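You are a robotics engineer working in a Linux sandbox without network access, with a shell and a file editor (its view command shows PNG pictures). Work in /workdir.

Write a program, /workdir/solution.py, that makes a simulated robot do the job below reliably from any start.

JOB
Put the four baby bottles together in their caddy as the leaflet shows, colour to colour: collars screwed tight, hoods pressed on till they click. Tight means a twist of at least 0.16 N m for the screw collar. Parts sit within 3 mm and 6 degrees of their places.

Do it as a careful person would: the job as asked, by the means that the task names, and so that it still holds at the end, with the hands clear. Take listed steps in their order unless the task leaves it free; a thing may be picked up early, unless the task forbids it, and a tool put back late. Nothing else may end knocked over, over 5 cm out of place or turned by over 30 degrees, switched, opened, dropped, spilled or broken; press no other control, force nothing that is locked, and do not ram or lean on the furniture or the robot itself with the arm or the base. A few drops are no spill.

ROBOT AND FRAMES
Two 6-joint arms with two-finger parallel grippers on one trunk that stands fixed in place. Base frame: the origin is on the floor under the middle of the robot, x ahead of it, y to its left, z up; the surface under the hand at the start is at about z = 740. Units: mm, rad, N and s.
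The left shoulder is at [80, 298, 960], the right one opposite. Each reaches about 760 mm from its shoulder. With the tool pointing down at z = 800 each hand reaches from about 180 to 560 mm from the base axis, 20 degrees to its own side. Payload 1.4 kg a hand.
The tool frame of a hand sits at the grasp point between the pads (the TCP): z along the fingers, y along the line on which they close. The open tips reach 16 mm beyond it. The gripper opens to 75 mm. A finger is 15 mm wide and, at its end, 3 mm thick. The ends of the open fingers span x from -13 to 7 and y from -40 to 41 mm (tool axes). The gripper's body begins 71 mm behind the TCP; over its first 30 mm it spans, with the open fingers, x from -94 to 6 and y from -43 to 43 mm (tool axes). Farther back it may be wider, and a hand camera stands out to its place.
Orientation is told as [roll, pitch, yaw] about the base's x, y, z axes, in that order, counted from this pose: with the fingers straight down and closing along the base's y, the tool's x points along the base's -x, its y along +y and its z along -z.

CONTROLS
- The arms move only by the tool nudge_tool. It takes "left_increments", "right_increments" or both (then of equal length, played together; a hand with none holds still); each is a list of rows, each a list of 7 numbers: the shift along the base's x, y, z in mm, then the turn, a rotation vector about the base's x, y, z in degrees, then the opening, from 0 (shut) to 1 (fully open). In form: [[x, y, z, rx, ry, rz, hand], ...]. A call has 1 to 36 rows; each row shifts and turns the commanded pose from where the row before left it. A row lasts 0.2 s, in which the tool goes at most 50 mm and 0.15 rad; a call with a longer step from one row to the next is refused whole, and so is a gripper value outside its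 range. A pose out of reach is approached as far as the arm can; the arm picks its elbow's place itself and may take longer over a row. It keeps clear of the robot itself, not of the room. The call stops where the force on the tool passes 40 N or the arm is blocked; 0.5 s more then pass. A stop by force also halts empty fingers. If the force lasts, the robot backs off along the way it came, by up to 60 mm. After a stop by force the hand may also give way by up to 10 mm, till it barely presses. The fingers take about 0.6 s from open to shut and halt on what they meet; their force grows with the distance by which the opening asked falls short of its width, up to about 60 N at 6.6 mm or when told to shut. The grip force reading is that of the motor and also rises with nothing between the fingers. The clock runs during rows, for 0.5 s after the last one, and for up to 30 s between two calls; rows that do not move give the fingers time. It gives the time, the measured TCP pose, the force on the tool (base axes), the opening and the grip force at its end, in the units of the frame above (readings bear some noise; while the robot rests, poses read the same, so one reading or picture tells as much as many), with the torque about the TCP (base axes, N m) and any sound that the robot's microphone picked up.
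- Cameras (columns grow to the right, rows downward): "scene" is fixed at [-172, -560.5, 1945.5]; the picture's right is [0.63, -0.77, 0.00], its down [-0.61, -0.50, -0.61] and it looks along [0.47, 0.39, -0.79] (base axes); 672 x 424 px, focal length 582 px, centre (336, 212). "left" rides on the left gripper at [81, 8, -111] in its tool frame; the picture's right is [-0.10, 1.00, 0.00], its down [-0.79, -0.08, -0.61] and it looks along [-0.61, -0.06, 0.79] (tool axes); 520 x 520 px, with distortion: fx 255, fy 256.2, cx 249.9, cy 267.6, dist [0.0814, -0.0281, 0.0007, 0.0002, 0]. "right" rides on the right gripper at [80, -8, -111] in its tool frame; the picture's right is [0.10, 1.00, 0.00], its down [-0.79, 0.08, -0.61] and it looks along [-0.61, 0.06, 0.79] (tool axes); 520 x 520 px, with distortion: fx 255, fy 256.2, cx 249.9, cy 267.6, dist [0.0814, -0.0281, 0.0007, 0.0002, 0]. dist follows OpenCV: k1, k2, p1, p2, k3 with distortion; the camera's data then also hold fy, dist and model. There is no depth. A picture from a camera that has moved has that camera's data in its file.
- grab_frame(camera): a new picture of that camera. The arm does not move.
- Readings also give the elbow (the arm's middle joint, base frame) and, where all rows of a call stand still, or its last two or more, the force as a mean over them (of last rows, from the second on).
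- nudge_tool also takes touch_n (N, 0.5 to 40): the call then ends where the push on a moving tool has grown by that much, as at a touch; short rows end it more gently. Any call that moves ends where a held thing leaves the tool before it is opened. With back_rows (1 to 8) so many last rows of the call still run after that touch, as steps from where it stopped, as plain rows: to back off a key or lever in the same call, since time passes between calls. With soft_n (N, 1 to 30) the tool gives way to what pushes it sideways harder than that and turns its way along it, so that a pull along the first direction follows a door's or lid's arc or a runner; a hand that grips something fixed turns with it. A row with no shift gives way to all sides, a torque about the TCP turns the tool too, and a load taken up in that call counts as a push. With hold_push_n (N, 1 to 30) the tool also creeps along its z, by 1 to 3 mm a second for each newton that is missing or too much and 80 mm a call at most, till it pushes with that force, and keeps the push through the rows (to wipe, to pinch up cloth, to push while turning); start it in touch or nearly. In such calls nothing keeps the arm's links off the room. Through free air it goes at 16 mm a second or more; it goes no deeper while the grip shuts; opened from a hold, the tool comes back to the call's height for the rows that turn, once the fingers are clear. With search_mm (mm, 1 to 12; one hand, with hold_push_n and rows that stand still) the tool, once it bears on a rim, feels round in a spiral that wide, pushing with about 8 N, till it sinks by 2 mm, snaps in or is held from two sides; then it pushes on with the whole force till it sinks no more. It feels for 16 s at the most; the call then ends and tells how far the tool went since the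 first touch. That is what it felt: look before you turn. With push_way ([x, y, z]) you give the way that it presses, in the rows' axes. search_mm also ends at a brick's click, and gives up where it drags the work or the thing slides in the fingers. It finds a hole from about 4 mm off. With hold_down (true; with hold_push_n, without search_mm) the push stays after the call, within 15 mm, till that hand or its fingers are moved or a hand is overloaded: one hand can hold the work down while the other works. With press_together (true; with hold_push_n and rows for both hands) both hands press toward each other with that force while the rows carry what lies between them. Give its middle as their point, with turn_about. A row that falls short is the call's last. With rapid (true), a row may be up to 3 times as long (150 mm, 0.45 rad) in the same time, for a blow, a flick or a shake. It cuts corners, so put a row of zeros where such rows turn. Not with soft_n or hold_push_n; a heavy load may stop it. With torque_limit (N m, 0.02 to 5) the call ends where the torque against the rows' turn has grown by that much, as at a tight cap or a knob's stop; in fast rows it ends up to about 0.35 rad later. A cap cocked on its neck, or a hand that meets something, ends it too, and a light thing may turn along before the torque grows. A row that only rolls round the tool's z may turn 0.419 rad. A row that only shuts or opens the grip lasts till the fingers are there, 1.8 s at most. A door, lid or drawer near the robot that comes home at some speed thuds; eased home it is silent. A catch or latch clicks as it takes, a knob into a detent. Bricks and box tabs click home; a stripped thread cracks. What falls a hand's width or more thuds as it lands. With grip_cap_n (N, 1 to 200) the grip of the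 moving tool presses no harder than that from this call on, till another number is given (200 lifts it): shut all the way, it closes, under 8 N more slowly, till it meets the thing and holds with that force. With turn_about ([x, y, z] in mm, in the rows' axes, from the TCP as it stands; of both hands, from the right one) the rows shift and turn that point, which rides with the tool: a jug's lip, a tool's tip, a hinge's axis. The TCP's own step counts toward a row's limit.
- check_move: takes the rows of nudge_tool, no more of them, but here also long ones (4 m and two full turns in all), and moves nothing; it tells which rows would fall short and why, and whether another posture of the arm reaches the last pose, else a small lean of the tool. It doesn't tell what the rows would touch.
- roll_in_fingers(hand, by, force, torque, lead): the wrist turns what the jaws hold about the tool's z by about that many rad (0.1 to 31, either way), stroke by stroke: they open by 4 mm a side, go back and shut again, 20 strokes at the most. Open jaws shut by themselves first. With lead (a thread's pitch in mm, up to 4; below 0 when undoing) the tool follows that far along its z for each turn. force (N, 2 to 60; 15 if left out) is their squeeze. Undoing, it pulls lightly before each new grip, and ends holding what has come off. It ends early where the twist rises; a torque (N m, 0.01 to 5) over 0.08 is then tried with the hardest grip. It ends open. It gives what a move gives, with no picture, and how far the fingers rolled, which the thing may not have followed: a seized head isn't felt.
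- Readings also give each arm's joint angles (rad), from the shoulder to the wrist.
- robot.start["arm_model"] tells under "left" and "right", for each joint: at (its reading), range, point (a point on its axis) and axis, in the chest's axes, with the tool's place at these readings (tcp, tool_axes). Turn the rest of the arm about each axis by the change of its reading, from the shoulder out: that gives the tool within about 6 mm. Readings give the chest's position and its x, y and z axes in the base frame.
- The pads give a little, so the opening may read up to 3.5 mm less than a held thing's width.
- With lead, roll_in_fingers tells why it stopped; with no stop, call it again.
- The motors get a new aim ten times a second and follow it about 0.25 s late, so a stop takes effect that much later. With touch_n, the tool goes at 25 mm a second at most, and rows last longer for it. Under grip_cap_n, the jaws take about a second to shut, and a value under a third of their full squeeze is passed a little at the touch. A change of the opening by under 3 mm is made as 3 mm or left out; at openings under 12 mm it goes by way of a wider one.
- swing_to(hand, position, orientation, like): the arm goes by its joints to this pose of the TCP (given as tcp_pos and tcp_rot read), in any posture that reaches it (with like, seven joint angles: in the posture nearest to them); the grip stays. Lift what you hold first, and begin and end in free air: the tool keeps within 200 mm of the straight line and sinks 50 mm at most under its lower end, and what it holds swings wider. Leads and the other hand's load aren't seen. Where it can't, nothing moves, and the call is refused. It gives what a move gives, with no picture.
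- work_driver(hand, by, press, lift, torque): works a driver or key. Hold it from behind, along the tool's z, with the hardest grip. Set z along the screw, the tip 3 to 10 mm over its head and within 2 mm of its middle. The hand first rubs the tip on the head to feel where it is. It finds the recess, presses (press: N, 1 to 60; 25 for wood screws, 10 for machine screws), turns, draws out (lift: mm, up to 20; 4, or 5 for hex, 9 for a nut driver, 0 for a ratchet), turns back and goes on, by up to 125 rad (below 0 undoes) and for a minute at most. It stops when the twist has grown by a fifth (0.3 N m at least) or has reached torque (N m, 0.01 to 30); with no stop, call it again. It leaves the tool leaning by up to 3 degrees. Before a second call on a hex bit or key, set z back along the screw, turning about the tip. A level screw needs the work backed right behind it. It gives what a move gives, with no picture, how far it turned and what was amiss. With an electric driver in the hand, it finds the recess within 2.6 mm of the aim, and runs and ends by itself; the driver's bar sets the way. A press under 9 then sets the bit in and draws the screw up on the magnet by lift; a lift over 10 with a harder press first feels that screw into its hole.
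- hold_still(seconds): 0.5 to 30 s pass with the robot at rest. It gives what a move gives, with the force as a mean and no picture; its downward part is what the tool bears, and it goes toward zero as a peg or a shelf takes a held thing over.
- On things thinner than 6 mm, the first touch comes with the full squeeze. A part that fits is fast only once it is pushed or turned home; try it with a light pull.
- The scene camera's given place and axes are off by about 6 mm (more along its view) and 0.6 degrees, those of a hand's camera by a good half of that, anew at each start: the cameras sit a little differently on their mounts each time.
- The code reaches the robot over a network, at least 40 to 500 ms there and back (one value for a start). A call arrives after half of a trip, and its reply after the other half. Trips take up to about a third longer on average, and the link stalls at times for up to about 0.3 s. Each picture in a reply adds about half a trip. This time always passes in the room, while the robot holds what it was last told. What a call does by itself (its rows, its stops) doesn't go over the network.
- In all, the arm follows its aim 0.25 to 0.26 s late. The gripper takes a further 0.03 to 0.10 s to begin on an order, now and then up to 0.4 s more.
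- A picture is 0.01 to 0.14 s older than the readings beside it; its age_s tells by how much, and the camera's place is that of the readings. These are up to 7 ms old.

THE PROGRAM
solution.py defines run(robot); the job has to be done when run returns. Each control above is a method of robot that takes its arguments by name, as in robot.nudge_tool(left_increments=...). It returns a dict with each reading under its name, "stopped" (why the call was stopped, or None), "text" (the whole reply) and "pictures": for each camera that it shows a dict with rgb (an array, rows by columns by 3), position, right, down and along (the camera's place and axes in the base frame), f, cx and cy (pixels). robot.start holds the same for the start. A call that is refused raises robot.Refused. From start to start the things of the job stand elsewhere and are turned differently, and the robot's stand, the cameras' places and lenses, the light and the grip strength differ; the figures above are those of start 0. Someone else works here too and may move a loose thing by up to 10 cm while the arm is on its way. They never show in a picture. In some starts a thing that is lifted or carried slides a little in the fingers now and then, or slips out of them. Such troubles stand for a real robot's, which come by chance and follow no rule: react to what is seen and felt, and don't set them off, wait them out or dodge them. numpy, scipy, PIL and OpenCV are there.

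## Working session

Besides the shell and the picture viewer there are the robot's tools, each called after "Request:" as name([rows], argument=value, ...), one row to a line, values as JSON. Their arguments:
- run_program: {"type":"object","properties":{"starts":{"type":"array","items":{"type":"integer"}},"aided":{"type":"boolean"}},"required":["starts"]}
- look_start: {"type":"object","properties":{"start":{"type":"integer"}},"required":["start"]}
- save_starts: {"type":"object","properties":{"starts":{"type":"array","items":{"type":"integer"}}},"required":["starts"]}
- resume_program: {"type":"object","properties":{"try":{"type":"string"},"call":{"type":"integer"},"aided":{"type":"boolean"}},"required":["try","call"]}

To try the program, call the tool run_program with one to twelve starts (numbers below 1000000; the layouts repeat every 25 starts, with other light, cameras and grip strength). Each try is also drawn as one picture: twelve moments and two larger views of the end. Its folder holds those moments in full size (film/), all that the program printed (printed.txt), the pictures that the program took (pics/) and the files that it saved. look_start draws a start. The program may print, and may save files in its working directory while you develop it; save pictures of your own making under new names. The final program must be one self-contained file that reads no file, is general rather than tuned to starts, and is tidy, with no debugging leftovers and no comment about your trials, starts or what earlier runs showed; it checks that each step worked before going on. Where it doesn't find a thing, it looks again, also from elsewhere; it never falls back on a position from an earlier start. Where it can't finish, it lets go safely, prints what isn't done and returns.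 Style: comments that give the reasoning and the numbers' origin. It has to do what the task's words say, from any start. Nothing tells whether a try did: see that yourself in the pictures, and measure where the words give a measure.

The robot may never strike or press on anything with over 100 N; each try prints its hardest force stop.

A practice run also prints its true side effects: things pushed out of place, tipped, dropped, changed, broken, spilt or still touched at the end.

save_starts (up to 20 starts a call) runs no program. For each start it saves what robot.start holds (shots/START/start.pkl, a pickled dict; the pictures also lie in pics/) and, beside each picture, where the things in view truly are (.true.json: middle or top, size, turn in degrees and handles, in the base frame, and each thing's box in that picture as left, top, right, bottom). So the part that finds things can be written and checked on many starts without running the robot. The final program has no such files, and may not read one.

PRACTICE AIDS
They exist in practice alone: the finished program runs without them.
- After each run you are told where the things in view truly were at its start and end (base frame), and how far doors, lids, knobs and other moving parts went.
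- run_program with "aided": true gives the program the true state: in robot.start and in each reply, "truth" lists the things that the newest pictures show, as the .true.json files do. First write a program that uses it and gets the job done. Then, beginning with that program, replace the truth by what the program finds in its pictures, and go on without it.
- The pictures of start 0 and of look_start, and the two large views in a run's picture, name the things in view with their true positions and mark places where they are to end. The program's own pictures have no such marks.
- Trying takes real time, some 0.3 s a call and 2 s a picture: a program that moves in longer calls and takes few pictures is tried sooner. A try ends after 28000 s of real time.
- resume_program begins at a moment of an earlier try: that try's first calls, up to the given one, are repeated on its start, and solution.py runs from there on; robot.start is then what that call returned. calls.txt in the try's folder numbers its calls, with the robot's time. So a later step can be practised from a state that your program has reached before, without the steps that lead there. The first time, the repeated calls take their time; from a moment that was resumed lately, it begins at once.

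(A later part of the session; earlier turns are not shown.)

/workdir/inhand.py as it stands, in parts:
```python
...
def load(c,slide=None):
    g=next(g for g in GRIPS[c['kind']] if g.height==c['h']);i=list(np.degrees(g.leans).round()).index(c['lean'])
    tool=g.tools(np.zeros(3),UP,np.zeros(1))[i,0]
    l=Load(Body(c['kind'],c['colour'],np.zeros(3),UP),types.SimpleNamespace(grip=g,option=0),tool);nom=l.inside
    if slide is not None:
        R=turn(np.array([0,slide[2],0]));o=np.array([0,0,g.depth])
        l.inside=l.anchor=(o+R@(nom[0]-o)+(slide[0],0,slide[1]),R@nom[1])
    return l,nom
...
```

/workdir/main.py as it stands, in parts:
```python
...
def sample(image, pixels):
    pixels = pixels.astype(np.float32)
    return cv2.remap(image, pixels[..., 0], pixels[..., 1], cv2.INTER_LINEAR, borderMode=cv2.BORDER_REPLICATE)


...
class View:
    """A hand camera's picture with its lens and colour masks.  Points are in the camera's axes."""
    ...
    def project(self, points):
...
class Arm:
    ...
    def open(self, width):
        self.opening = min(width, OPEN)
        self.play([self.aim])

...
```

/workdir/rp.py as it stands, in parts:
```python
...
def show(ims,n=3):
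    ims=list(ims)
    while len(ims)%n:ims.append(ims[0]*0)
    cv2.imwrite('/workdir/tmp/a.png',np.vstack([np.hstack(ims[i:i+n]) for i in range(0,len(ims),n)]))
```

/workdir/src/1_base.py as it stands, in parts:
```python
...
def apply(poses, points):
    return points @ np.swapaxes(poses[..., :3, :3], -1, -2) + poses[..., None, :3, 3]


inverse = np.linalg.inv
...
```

View /workdir/tmp/a.png

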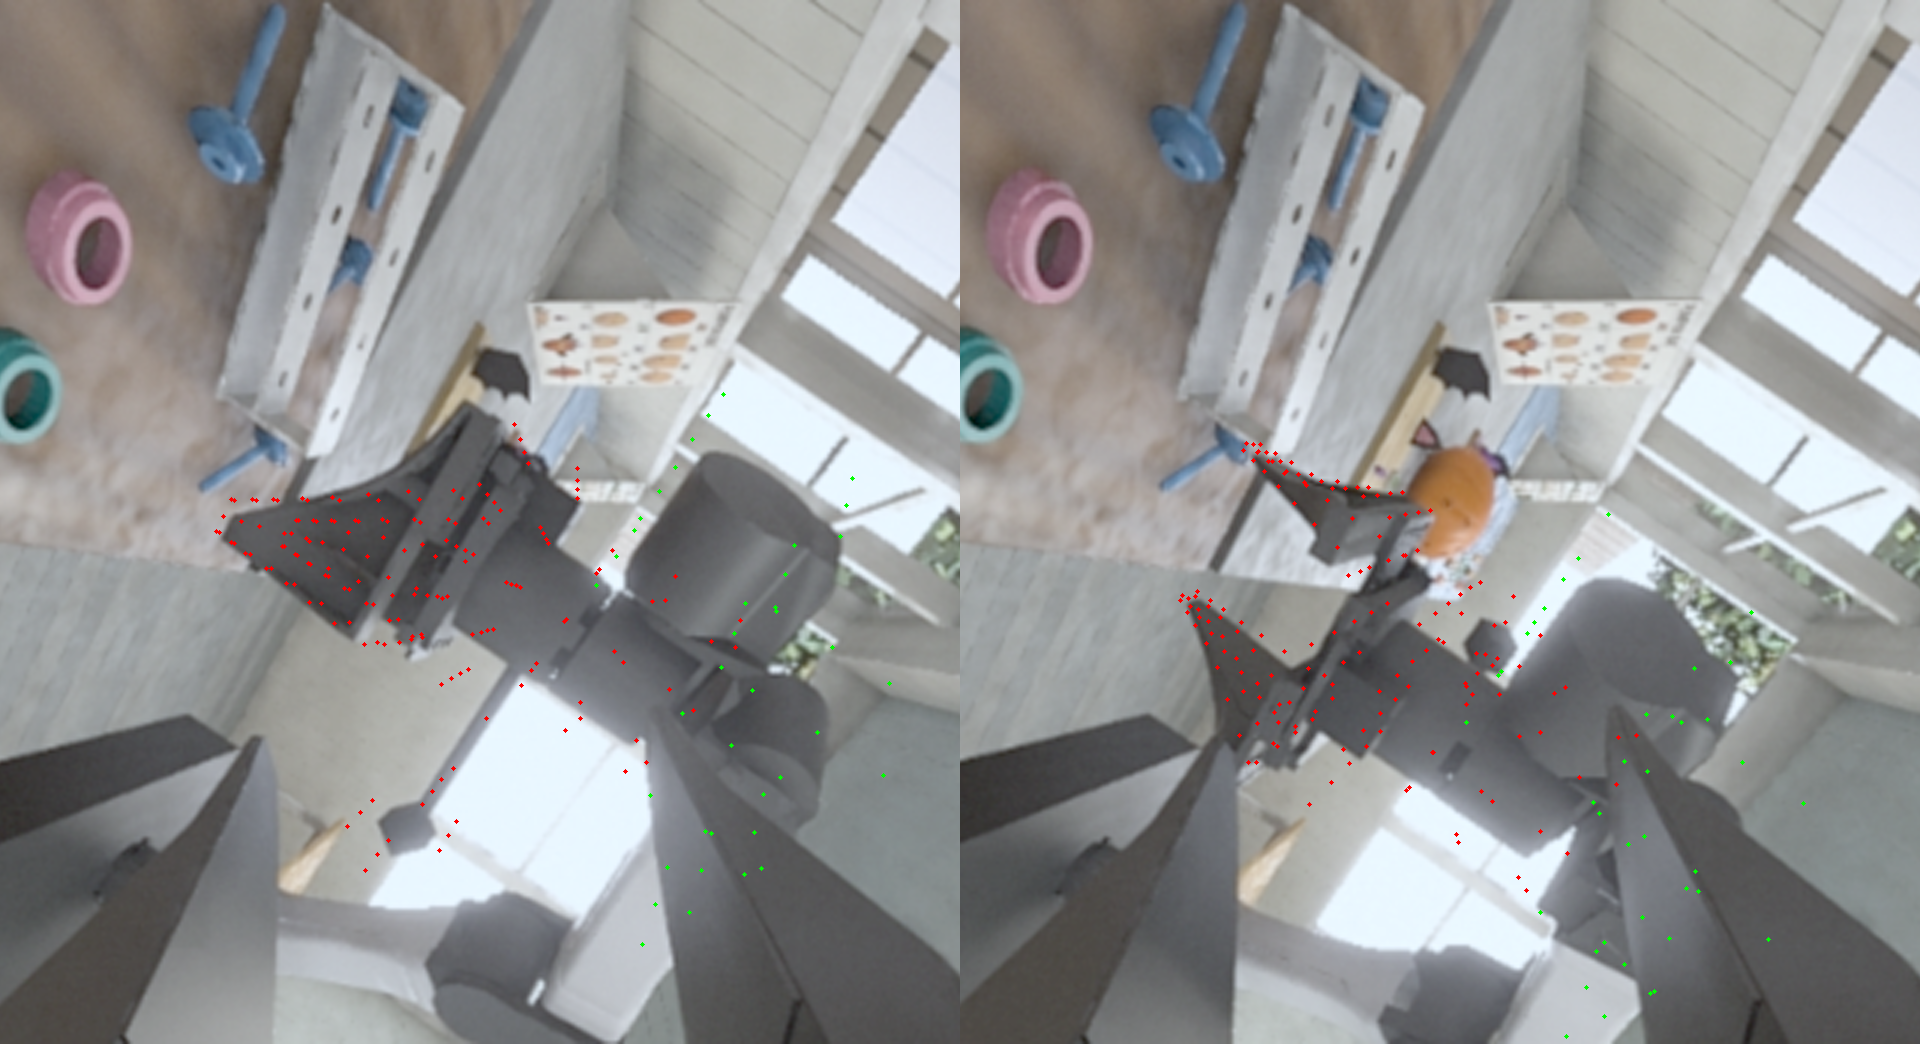

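```bash
cd /workdir && cat > tmp/j9.py <<'EOF'
from rp import *
d='runs/054_start0';F=sorted(glob.glob(d+'/pics/*left.png'),key=lambda f:int(f.split('/')[-1].split('_')[0]))[-5:]
ims=[]
for k,axis,level in ((0,1,39),(1,1,20),(3,0,7),(4,0,7)):
    p=json.load(open(F[k][:-3]+'json'));p['rgb']=cv2.imread(F[k])[:,:,::-1];v=View(p);T=np.load(d+f'/hand{k}.npy')
    print(inverse(T)[:3,3])
    if axis==0 and inverse(T)[0,3]<0:level=-60
    a,z=np.meshgrid(np.arange(-115,110,.25) if axis else np.arange(-112.5,112.5,.25),np.arange(-135,25,.25))
    P=np.stack([a,0*a+level,z] if axis else [0*a+level,a,z],-1)
    im=sample(v.image,v.project(apply(T,P.reshape(-1,3)).reshape(P.shape)));im=np.clip(255*(im/110)**.7,0,255).astype(np.uint8)[:,:,::-1].copy()
    for x in range(-100,101,20):
        for zz in range(-120,21,20):
            c=(int((x-a[0,0])*4),int((zz+135)*4));cv2.drawMarker(im,c,(0,0,255),0,8)
            if zz==20:cv2.putText(im,str(x),(c[0]-12,c[1]+15),0,.45,(0,255,255))
            if x==-100:cv2.putText(im,str(zz),(c[0]-50,c[1]+5),0,.45,(0,255,255))
    ims.append(im)
show(ims,2)
EOF
./py tmp/j9.py
```

```text
[ -52.01  374.2  -131.02]
[ -52.92  372.81 -135.26]
[-358.94 -117.82 -131.66]
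[-357.58 -117.71 -135.34]
```

View /workdir/tmp/a.png

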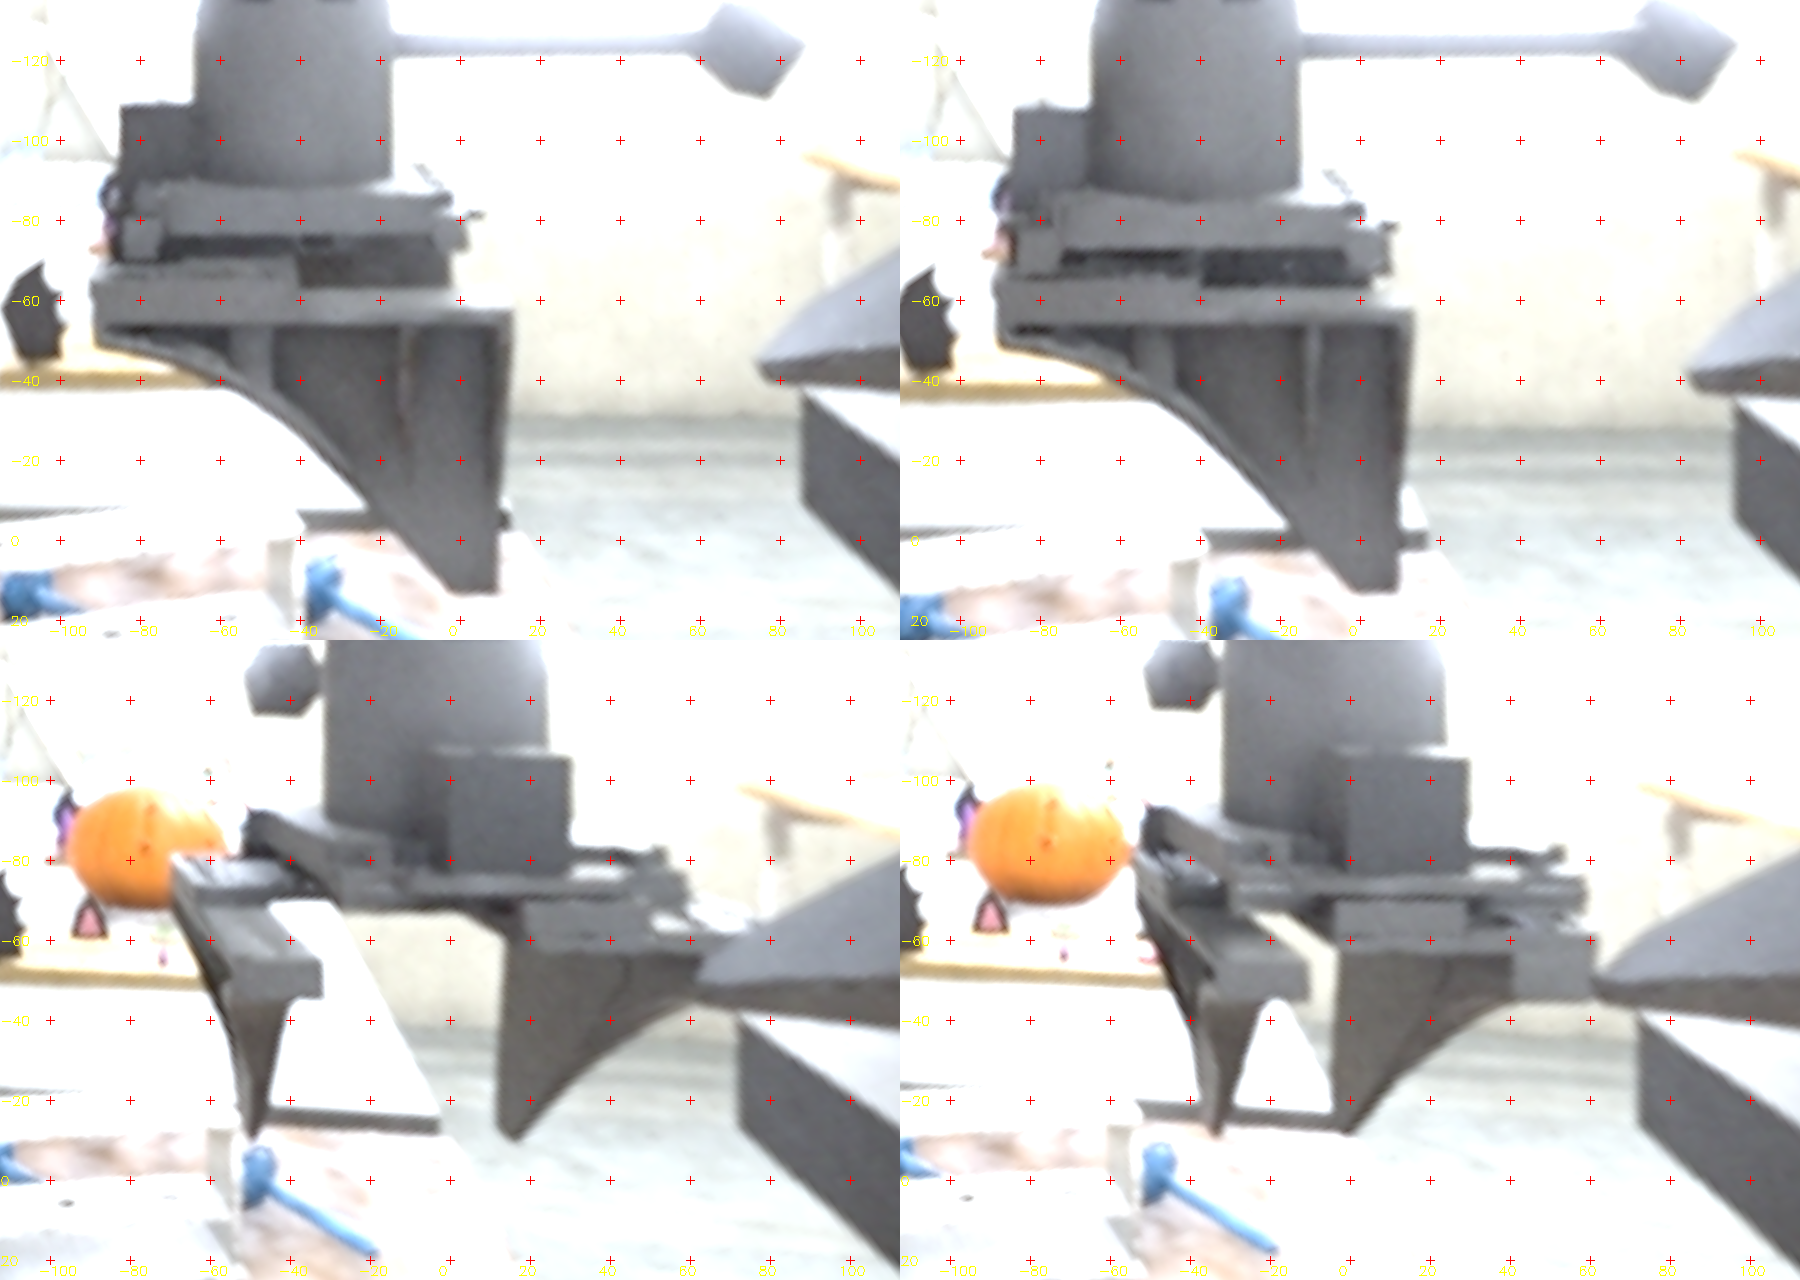

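```bash
cd /workdir && ls && wc -l src/*.py
```

```text
__pycache__
build.py
carries.py
crop.py
dev.py
devmain.py
e1.py
ed.py
inhand.py
kin.py
last.sh
lay.py
lg
loads.py
main.py
mont.py
pics
prof.pkl
py
rp.py
runs
shots
slides.py
solution.py
src
src053
start0
tmp
vis.py
wrap.py
   202 src/1_base.py
   381 src/2_vision.py
   473 src/3_map.py
   183 src/4_room.py
   217 src/5_arm.py
   229 src/6_plan.py
   414 src/7_bench.py
   432 src/8_job.py
  2531 total
```

```bash
cd /workdir && cat src/4_room.py
```

```text
# --------------------------------------------------------------------------- free space

CELL, CORNER, CELLS = 2.5, np.array([100.0, -720.0]), (340, 576)
CORNERS = np.array([(-1, -1, 0), (1, -1, 0), (1, 1, 0), (-1, 1, 0)])


def cells_of(points):
    """Row and column of the top-down grid for points in the room."""
    index = np.rint((points[..., :2] - CORNER) / CELL).astype(int)
    return np.clip(index[..., 0], 0, CELLS[0] - 1), np.clip(index[..., 1], 0, CELLS[1] - 1)


def footprint(points, canvas=None, value=1):
    canvas = np.zeros(CELLS, np.uint8) if canvas is None else canvas
    fill(canvas, ((points[..., :2] - CORNER) / CELL).reshape(-1, 2)[:, ::-1], value)
    return canvas


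def distance_to(mask):
    return np.minimum(cv2.distanceTransform(1 - mask.astype(np.uint8), cv2.DIST_L2, 5), 1000) * CELL


def widened(mask, margin):
    """The mask grown by a margin in mm, or shrunk by a negative one."""
    return distance_to(mask) <= margin if margin > 0 else distance_to(mask == 0) > -margin


def caddy_pose(cups):
    """The caddy's middle and heading (its x runs along the cups), from the cups' positions."""
    way = (np.arange(4) - 1.5) @ cups
    return pose(about(2, np.arctan2(way[1], way[0])), np.r_[cups.mean(0)[:2], TABLE])


def plate_of(caddy):
    return apply(caddy, CORNERS * PLATE)


def rings_of(layers, position, axis, count=16):
    """For each solid of a body, the points of its profile's circles."""
    angles = np.linspace(0, 2 * np.pi, count, endpoint=False)
    for solid in solids_of(layers, position, axis):
        radius, height = solid.profile[1:-1].T[..., None]
        yield apply(solid.pose, np.stack([radius * np.cos(angles), radius * np.sin(angles), height + 0 * angles], -1))


class Ground:
    """The white things on the table that are no parts: the drying rack and the leaflet's board.

    A cell is clear of them once bare wood has been seen through it, at the table's level or at
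    the level of the rack's top.
    """

    def __init__(self):
        self.points = np.stack(np.meshgrid(*(CORNER[i] + CELL * np.arange(CELLS[i]) for i in (0, 1)), indexing="ij"), -1)
        self.wood, self.pale = np.zeros((2, 2) + CELLS, bool)
        self.plates = np.zeros(CELLS, np.uint8)     # wherever the caddy's white base has stood
        self.table = np.ones(CELLS, bool)
        self.rack = np.eye(4)                       # its pose; inside the robot's stand till it is seen

    def carve(self, view, camera, solids):
        covered = view.blank()
        for solid in solids:
            solid.paint(view, covered)
        usable = 1 - grow(covered, 3)
        wood, pale = (1 - grow(1 - view.wood, 1)) & usable, view.pale & usable
        for level, height in enumerate((3, RACK[2] - 8)):
            rows, columns = np.nonzero(self.table & ~self.wood[0] & ~self.wood[level])
            points = apply(inverse(camera), np.c_[self.points[rows, columns], np.full(len(rows), TABLE + height)])
            pixels = view.project(points)
            seen = view.shows(pixels) & (points[:, 2] > 30) & (norm(points) < 650)
            x, y = np.rint(pixels[seen]).astype(int).T
            self.wood[level, rows[seen], columns[seen]] |= wood[y, x] > 0
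            self.pale[level, rows[seen], columns[seen]] |= pale[y, x] > 0

    def outline_table(self):
        _, labels, stats, _ = cv2.connectedComponentsWithStats(widened(self.wood[0], -15).astype(np.uint8))
        self.table = widened(footprint(self.points[labels == 1 + stats[1:, cv2.CC_STAT_AREA].argmax()]), 5)

    def heights(self):
        white = self.pale[0] & ~self.wood[0] & self.table & ~widened(self.plates, 8)
        solid = widened(widened(white, 8), -8)
        # Only the board is over 110 mm across.  It faces the robot and leans back by some 40 degrees.
        board = solid & widened(widened(solid, -55), 80)
        depth = np.cumsum(widened(board, 3), 0) * CELL
        heights = (np.minimum(24 * np.ceil(1.5 * depth / 24), 240) * (depth > 0)).astype(np.uint8)
        frame = widened(widened(white & ~self.wood[1] & ~board, -7), 7)
        if frame.any():
            self.fit_rack(frame, ~self.wood[0])
            for box in RACK_FOOT, RACK:
                footprint(apply(self.rack, CORNERS * box), heights, int(box[2]))
        return heights

    def fit_rack(self, frame, foot):
        """Lay the rack over the cells that its frame and its foot may cover.  What sticks out is left aside."""
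        _, labels, stats, _ = cv2.connectedComponentsWithStats(widened(frame, 8).astype(np.uint8))
        inside = frame & (labels == 1 + stats[1:, cv2.CC_STAT_AREA].argmax())
        for _ in range(6):
            points = self.points[inside]
            way = np.linalg.eigh(np.cov(points.T))[1][:, 1]
            self.rack = pose(about(2, np.arctan2(way[1], way[0])), np.r_[points.mean(0), TABLE])
            inside = foot & (footprint(apply(self.rack, CORNERS * (RACK_FOOT + 4))) > 0)

    def off_rack(self, points):
        """The shortest level shifts from the rack's frame to these points."""
        own = apply(inverse(self.rack), points) * (1, 1, 0)
        return (own - own.clip(-RACK, RACK)) @ self.rack[:3, :3].T


def hand_points(side, width):
    """Points over the hand's surface (tool axes), the fingers' first, and how many those are."""
    fingers = []
    for z in (16, 8, 0, -11, -23, -37, -52, -67):
        back, thick = -7.5 - .645 * (16 - z), np.interp(z, (-67, -52, -15, 16), (23, 22, 6, 3))
        for sign in (-1, 1):
            fingers += [(x, sign * (width / 2 + thick), z) for x in np.linspace(back, 7.5, 3 if z > -30 else 4)]
            fingers += [(x, sign * width / 2, z) for x in (back, 7.5)]
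    body = [(x, y, z) for x in (-94, -69, -44, -19, 6) for y in (-43, -14, 14, 43) for z in (-71, -101)]
    wrist = [(-44 + r * np.cos(a), r * np.sin(a), z) for r, z in ((36, -130), (42, -160), (42, -195))
             for a in np.arange(8) * np.pi / 4]
    camera = apply(MOUNT[side], np.array([(x, y, z) for x in (-21, 0, 21) for y in (-21, 21) for z in (1, -24)], float))
    return np.vstack([fingers, body, wrist, camera, [(45, 0, -125), (15, 0, -125)]]), len(fingers)


def wrist_points(side, postures):
    """Points over the two motors behind the wrist's centre and the end of the forearm."""
    _, axes, points = chain(side, postures)
    x, y = SIDE[side] * axes[..., 4, :], axes[..., 3, :]
    motors = [(a, b, c) for a in (38, 69, 100) for b in (-30, 0, 30) for c in (-30, 30)]
    motors += [(a, b, c) for a in (-30, 40) for b in (-36, 36) for c in (44, 74, 104)]
    back = unit(points[..., 2, :] - points[..., 3, :])
    forearm = [(a, b, 32) for a in (40, 80, 120) for b in (-32, 0, 32)]
    return np.concatenate([apply(pose(np.stack([x, y, cross(x, y)], -1), points[..., 4, :]), np.array(motors, float)),
                           apply(pose(np.stack([back, y, cross(y, back)], -1), points[..., 3, :]), np.array(forearm, float))], -2)


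class Room:
    """The distance to the nearest obstacle, up to FAR, for any point over the table."""

    FAR, LAYER = 30, 3.0

    def __init__(self, world, fixed, bodies, caddy, shunned):
        self.world, self.shunned = world, shunned
        pieces = [(np.array([(x, y) for x in (0, 135) for y in (-190, 190)]), 220)]     # the robot's trunk
        if caddy is not None:
            pieces.append((plate_of(caddy), PLATE[2]))
        for body in bodies:
            for rings in rings_of(body.layers, body.position, body.axis):
                pieces += [(pair, pair[..., 2].max() - TABLE) for pair in map(np.vstack, zip(rings, rings[1:]))]
        drawn = np.zeros(CELLS, np.uint8)
        for points, top in sorted(pieces, key=lambda piece: piece[1]):
            footprint(points, drawn, int(np.clip(4 * round(top / 4), 4, 252)))
        self.heights = np.maximum(fixed, drawn)
        levels = np.flatnonzero(np.bincount(self.heights.ravel()))[1:]
        beside = [np.minimum(distance_to(self.heights >= level), self.FAR).astype(np.uint8) for level in levels]
        self.field = np.full((int((240 + self.FAR) / self.LAYER) + 2,) + CELLS, self.FAR, np.uint8)
        for index, layer in enumerate(self.field):
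            for level, distance in zip(levels, beside):
                above = max(index * self.LAYER - level, 0)
                if above < self.FAR:
                    np.minimum(layer, cv2.LUT(distance, np.hypot(np.arange(256), above).clip(0, 255).astype(np.uint8)), layer)
                if above == 0:
                    break

    def distance(self, points):
        layer = np.clip(np.rint((points[..., 2] - TABLE) / self.LAYER).astype(int), 0, len(self.field) - 1)
        return self.field[(layer, *cells_of(points))].astype(float)

    def clearance(self, side, postures, width, load=None):
        """The least distance from the hand, its load and the wrist to anything, in each posture."""
        points, fingers = hand_points(side, width)
        points = apply(self.world.tool(side, postures), points if load is None else np.vstack([points, load]))
        errors = self.world.errors[side]
        wrist = apply(self.world.ends(side, errors)[0], wrist_points(side, postures + self.world.rough_error(errors)))
        points = np.concatenate([points, wrist], -2)
        height = points[..., 2] - TABLE
        height[..., :fingers] *= 4                  # the fingers have to work 3 mm over the table
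        least = np.minimum(self.distance(points), height).min(-1)
        # The robot keeps five balls round the hand out of a box round its stand (fitted to check_move's
        # answers).  It goes by its aim, which lies up to 9 mm from the readings.
        core = apply(chain(side, postures)[0], np.array([(0, 0, 0), (-44, 0, -85), (-90, 0, -85), (80, 0, -110), -WRIST]))
        barred = norm(np.maximum(abs(core) - (165, 406, 848), 0)) < np.add((15, 75, 46, 18, 40), 9)
        return np.where(barred.any(-1), -1, least)
```

```bash
cd /workdir && cat src/1_base.py && cat tmp/j7.py && cat tmp/i5.py && cat lay.py
```

```text
"""Put four baby bottles together in their caddy, in the leaflet's order.

The leaflet's steps are: bottles into the cups of their colour, then vents, teats,
collars (screwed tight) and hoods (pressed till they click).

The arms' readings are off by millimetres and degrees, so everything is found with the
hand cameras.  Every part is a solid of revolution whose outline is fitted in each
picture, and one Kalman filter learns from these fits both where the parts are and how
the readings err.  A planner picks the arm and the grip for each part and sets a part
down on the way where no single grip serves both ends.

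Units: mm, rad, N, N m.  A pose is a 4 x 4 matrix.
"""
import copy
from collections import namedtuple
from functools import cached_property

import cv2
import numpy as np
from scipy import ndimage
from scipy.optimize import least_squares, linear_sum_assignment
from scipy.spatial.transform import Rotation

# --------------------------------------------------------------------------- the things

TABLE = 740.0
UP = np.array([0.0, 0.0, 1.0])
COLOURS = ("teal", "pink", "yellow", "purple")      # in the order of the caddy's cups

# Hue (degrees) from, to; saturation from, to; least value.  The bands hold after a white
# balance on the grey gripper.  The wooden top lies at hue 20 to 31, just under the teats.
BANDS = {"teal": (160, 194, .35, 1, .10), "pink": (325, 357, .22, .7, .2),
         "yellow": (41, 60, .56, 1, .15), "purple": (250, 295, .25, 1, .12),
         "blue": (200, 226, .33, 1, .15), "tan": (32.5, 42, .33, .62, .3)}

# Outlines as (radius, height over the face that the part sits on), measured in calibrated pictures.
# "bottle" is the coloured sleeve and "clear" the see-through rest, which only hides things.
PROFILES = {kind: np.array([(0, points[0][1]), *points, (0, points[-1][1])], float) for kind, points in {
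    "cup": [(32, 6.8), (32.1, 31.7)],
    "bottle": [(24.4, 0), (27.1, 2.8), (27.3, 54)],
    "clear": [(26.3, 54), (26.3, 77), (21.5, 85), (21.5, 100)],
    "vent": [(2.5, -76.1), (4.6, -72.5), (4.8, -7.6), (15, -5.8), (17.6, -.1), (20.3, 0), (20.5, 2.2),
             (12.8, 2.2), (11.2, 11.4)],
    "teat": [(20.1, .5), (20.6, 1.5), (16, 3), (16.9, 10.1), (14.8, 17.2), (10.6, 21.6), (6.6, 26),
             (5.9, 30.1), (6.4, 34.5), (4.7, 38.3), (1.9, 39.5)],
    "collar": [(27.4, 0), (27.3, 9.5), (24.6, 12), (24, 17.3)],
    "hood": [(27.4, 0), (27.5, 10.2), (26.2, 22), (24, 35.7), (18.8, 47.4)]}.items()}
# Circles inside an outline where the colour ends: the two rims of a hole, the sleeve's top.
RIMS = {"cup": [(29.3, 29.9), (28.8, 6.9)], "collar": [(17.2, 17.8), (17.2, 16.5)], "bottle": [(26.3, 53.8)]}
RIMS_FROM_BELOW = {"collar": [(23.0, 0.0), (17.2, 16.5)], "bottle": RIMS["bottle"]}
RADIUS = {kind: profile[:, 0].max() for kind, profile in PROFILES.items()}
HEIGHT = {kind: profile[-1, 1] for kind, profile in PROFILES.items()}
HEIGHT["bottle"] = HEIGHT["clear"]

# How a part can lie about: its axis' angle from the vertical (degrees), and the height of
# that face's middle over the table.  A vent lies on its flange and tip, or hangs in the rack.
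RESTS = {"cup": [(0, 0)], "bottle": [(0, 0)], "vent": [(78, 20), (0, 85.5)], "teat": [(0, 0)],
         "collar": [(0, 0)], "hood": [(0, 0)]}
# The angle at which a part lies on its side, and one from which it still falls back upright:
# four fifths of where its weight comes over its rim.
TIPPED = {"bottle": (90, 18), "teat": (136, 48), "collar": (90, 58), "hood": (99, 33)}
# For each kind: the height of its seat over the cup's foot (a bottle) or the bottle's (the rest);
# the rise from which it goes straight down; the rise just short of the first touch; and the rise
# at which it is let go.  A squeezed teat is too narrow for the vent's knob, and slides home once free.
Seat = namedtuple("Seat", "height rise near release")
SEATS = {"bottle": Seat(8.0, 37, 29, -.5), "vent": Seat(100.0, 91, 11, -.5), "teat": Seat(101.5, 24, 11.5, 11.5),
         "collar": Seat(95.0, 57, 12, -.5), "hood": Seat(102.0, 50, 9, -.5)}
KINDS = {"blue": ("vent",), "tan": ("teat",), **{c: ("cup", "bottle", "collar", "hood") for c in COLOURS}}
# Half length, half width and height, measured in pictures: the caddy's base, the rack's frame and its foot.
PLATE, RACK, RACK_FOOT = np.array([(168, 40, 8), (116, 23, 80), (116, 33, 5)])
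WORK_AREA = np.array([(190.0, -680.0), (900.0, 680.0)])     # as far as any hand can get


# --------------------------------------------------------------------------- geometry

def unit(v):
    return v / np.maximum(np.linalg.norm(v, axis=-1, keepdims=True), 1e-12)


def norm(v):
    return np.linalg.norm(v, axis=-1)


def cross(a, b):
    """np.cross without its overhead, which would rule the time of the outline fits."""
    return a[..., [1, 2, 0]] * b[..., [2, 0, 1]] - a[..., [2, 0, 1]] * b[..., [1, 2, 0]]


def turn(vector):
    return Rotation.from_rotvec(vector).as_matrix()


def turn_of(matrix):
    return Rotation.from_matrix(matrix).as_rotvec()


def about(axis, angle):
    """Rotation matrices about x, y or z (axis 0, 1, 2) for one angle or an array of them."""
    i, j = (axis + 1) % 3, (axis + 2) % 3
    matrix = np.zeros(np.shape(angle) + (3, 3))
    matrix[..., axis, axis] = 1
    matrix[..., i, i] = matrix[..., j, j] = np.cos(angle)
    matrix[..., j, i] = np.sin(angle)
    matrix[..., i, j] = -np.sin(angle)
    return matrix


def swing(a, b):
    """The least rotation vector that takes direction a to direction b."""
    normal = cross(a, b)
    return unit(normal) * np.arctan2(norm(normal), a @ b)


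def pose(rotation, position):
    result = np.zeros(np.broadcast_shapes(np.shape(rotation)[:-2], np.shape(position)[:-1]) + (4, 4))
    result[..., :3, :3], result[..., :3, 3], result[..., 3, 3] = rotation, position, 1
    return result


def shifted(poses, shift):
    return pose(poses[..., :3, :3], poses[..., :3, 3] + shift)


def along(position, axis):
    """A pose at this position whose z is the axis."""
    x = unit(cross(np.array([0.0, 1, 0] if abs(axis[1]) < .9 else [1.0, 0, 0]), axis))
    return pose(np.c_[x, cross(axis, x), axis], position)


def apply(poses, points):
    return points @ np.swapaxes(poses[..., :3, :3], -1, -2) + poses[..., None, :3, 3]


inverse = np.linalg.inv

# --------------------------------------------------------------------------- kinematics

# Lengths and ranges are those of robot.start["arm_model"]; its third joint is fixed.
SIDE = {"left": 1, "right": -1}
SHOULDER = {side: np.array([60.0, 300.0 * sign, 960.0]) for side, sign in SIDE.items()}
UPPER_ARM, FOREARM, STRAIGHT = 264.0, np.hypot(245, 60), np.arctan2(60, 245)
WRIST = np.array([44.0, 0.0, 166.3])                # from the wrist's centre to the TCP, tool axes
LOW = np.array([-2.583, -1.536, STRAIGHT, -1.536, .035, -2.059])
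HIGH = np.array([3.019, 2.059, 3.054, 1.536, 3.107, 2.059])
DOWN = np.diag([-1.0, 1.0, -1.0])                   # the tool with its fingers straight down


def chain(side, q):
    """The tool's pose for joint angles q (one set or many), with each joint's axis and a point on it."""
    sign, q = SIDE[side], np.moveaxis(q, -1, 0)
    rotation = about(2, -sign * q[0])
    place = SHOULDER[side] + 0 * rotation[..., 2]
    axes, points = [-sign * rotation[..., 2]], [place]
    for link, angle in (((20, 0, 0), q[1]), ((0, 0, 264), q[2] - np.pi / 2), ((245, 0, 60), q[3] - np.pi / 2)):
        place = place + rotation @ link
        axes.append(rotation[..., 1])
        points.append(place)
        rotation = rotation @ about(1, angle)
    place = place + rotation @ (0, 0, -74)
    rotation = rotation @ about(0, sign * (q[4] - np.pi / 2))
    axes += [sign * rotation[..., 0], sign * rotation[..., 2]]
    rotation = rotation @ about(2, sign * q[5]) @ DOWN
    return pose(rotation, place + rotation @ WRIST), np.stack(axes, -2), np.stack(points + [place, place], -2)


def fold(out, up):
    """Shoulder and elbow angles that put the forearm's end so far out and up; nan where too far."""
    span = np.hypot(out, up)
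    with np.errstate(invalid="ignore"):
        return (np.arctan2(out, up) - np.arccos((UPPER_ARM ** 2 + span ** 2 - FOREARM ** 2) / (2 * UPPER_ARM * span)),
                np.pi + STRAIGHT - np.arccos((UPPER_ARM ** 2 + FOREARM ** 2 - span ** 2) / (2 * UPPER_ARM * FOREARM)))


def solve_chain(side, poses):
    """Joint angles for one tool pose or many (elbow up); nan where the arm is too short."""
    sign = SIDE[side]
    wrist = poses[..., :3, 3] - poses[..., :3, :3] @ WRIST - SHOULDER[side]
    heading = np.arctan2(wrist[..., 1], wrist[..., 0])
    m = about(2, -heading) @ poses[..., :3, :3] @ DOWN
    pitch = np.arctan2(m[..., 0, 2], m[..., 2, 2])
    q1, q2 = fold(norm(wrist[..., :2]) - 20 + 74 * np.sin(pitch), wrist[..., 2] + 74 * np.cos(pitch))
    return np.stack([-sign * heading, q1, q2, pitch - q1 - q2 + np.pi,
                     np.pi / 2 - sign * np.arcsin(np.clip(m[..., 1, 2], -1, 1)),
                     sign * np.arctan2(m[..., 1, 0], m[..., 1, 1])], -1)


def levers(side, q, point=None):
    """The Jacobian: how a point riding on the tool (mm) and the tool (rad) move with each joint."""
    tool, axes, points = chain(side, q)
    point = tool[..., None, :3, 3] if point is None else point
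    return np.swapaxes(np.concatenate([cross(axes, point - points), axes], -1), -1, -2)


def raised(q, height):
    """The posture with the hand so much higher, drawn in or leant out where the arm has to."""
    fore = q[1] + q[2] - STRAIGHT
    out = UPPER_ARM * np.sin(q[1]) + FOREARM * np.sin(fore)
    up = UPPER_ARM * np.cos(q[1]) + FOREARM * np.cos(fore)
    longest = max(np.hypot(out, up), UPPER_ARM + FOREARM - 12)
    q1, q2 = fold(min(out, np.sqrt(longest ** 2 - (up + height) ** 2)), up + height)
    return np.array([q[0], q1, q2, min(q[1] + q[2] + q[3] - q1 - q2, max(q[3], HIGH[3] - .05)), q[4], q[5]])

from rp import *
for r,n,pos in (('053_start17',658,(388,-62)),('053_start22',213,(457,-381)),('053_start17',291,(636,-344)),('053_start19',254,(291,-299)),('053_start18',298,(372,-223))):
    j=job(r,n);n=max(k for k in looks(r) if k<=n);h,q,w,v=shot(r,n)
    b=min(j.world.bodies,key=lambda b:norm(b.position[:2]-pos));j.fixed=j.ground.heights();room=j.room(b)
    P,f=hand_points(h,w);T=j.world.tool(h,q);W=apply(T,P);e=j.world.errors[h]
    W2=apply(j.world.ends(h,e)[0],wrist_points(h,q+j.world.rough_error(e)))
    d=room.distance(W);d2=room.distance(W2)
    print(r,n,'tool z',T[:3,2],'x',T[:3,0],'lowest finger',(W[:f,2].min()-TABLE).round(1),'body',(W[f:,2].min()-TABLE).round(1),'wrist',d2.min(),d2.argmin())
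    for i in np.argsort(d)[:3]:print('   ',d[i],P[i],W[i])
from lay import *
from multiprocessing import Pool
def go(i):
    j=first(i);out=[]
    loose=[b for b in j.world.bodies if not b.placed and b.seen>=2]
    for b in loose:
        c=j.source(b,*loose).cost.min()
        if c>1.5:out.append(f'{b.kind} {b.position[:2].round()} r{min(norm((b.position-s)[:2]) for s in SHOULDER.values()):.0f} rk{norm(j.ground.off_rack(b.position[None])[0]):.0f} c{c:.1f}')
    return f'{i} n{len(loose)} '+'; '.join(out)
with Pool(2) as p:print('\n'.join(p.map(go,range(25))))
from rp import *
RUNS={**{i:f'044_start{i}' for i in range(8)},**{i:f'052_start{i}' for i in (8,9,11,13,20)},**{i:f'053_start{i}' for i in (10,12,14,15,16,17,18,19,21,22,23,24)}}
def first(i):
    r=RUNS[i];n=[int(l.split()[0]) for l in open(rd(r)+'/log.txt') if '== fit' in l][0]
    j=job(r,n);j.fixed=j.ground.heights();return j
```

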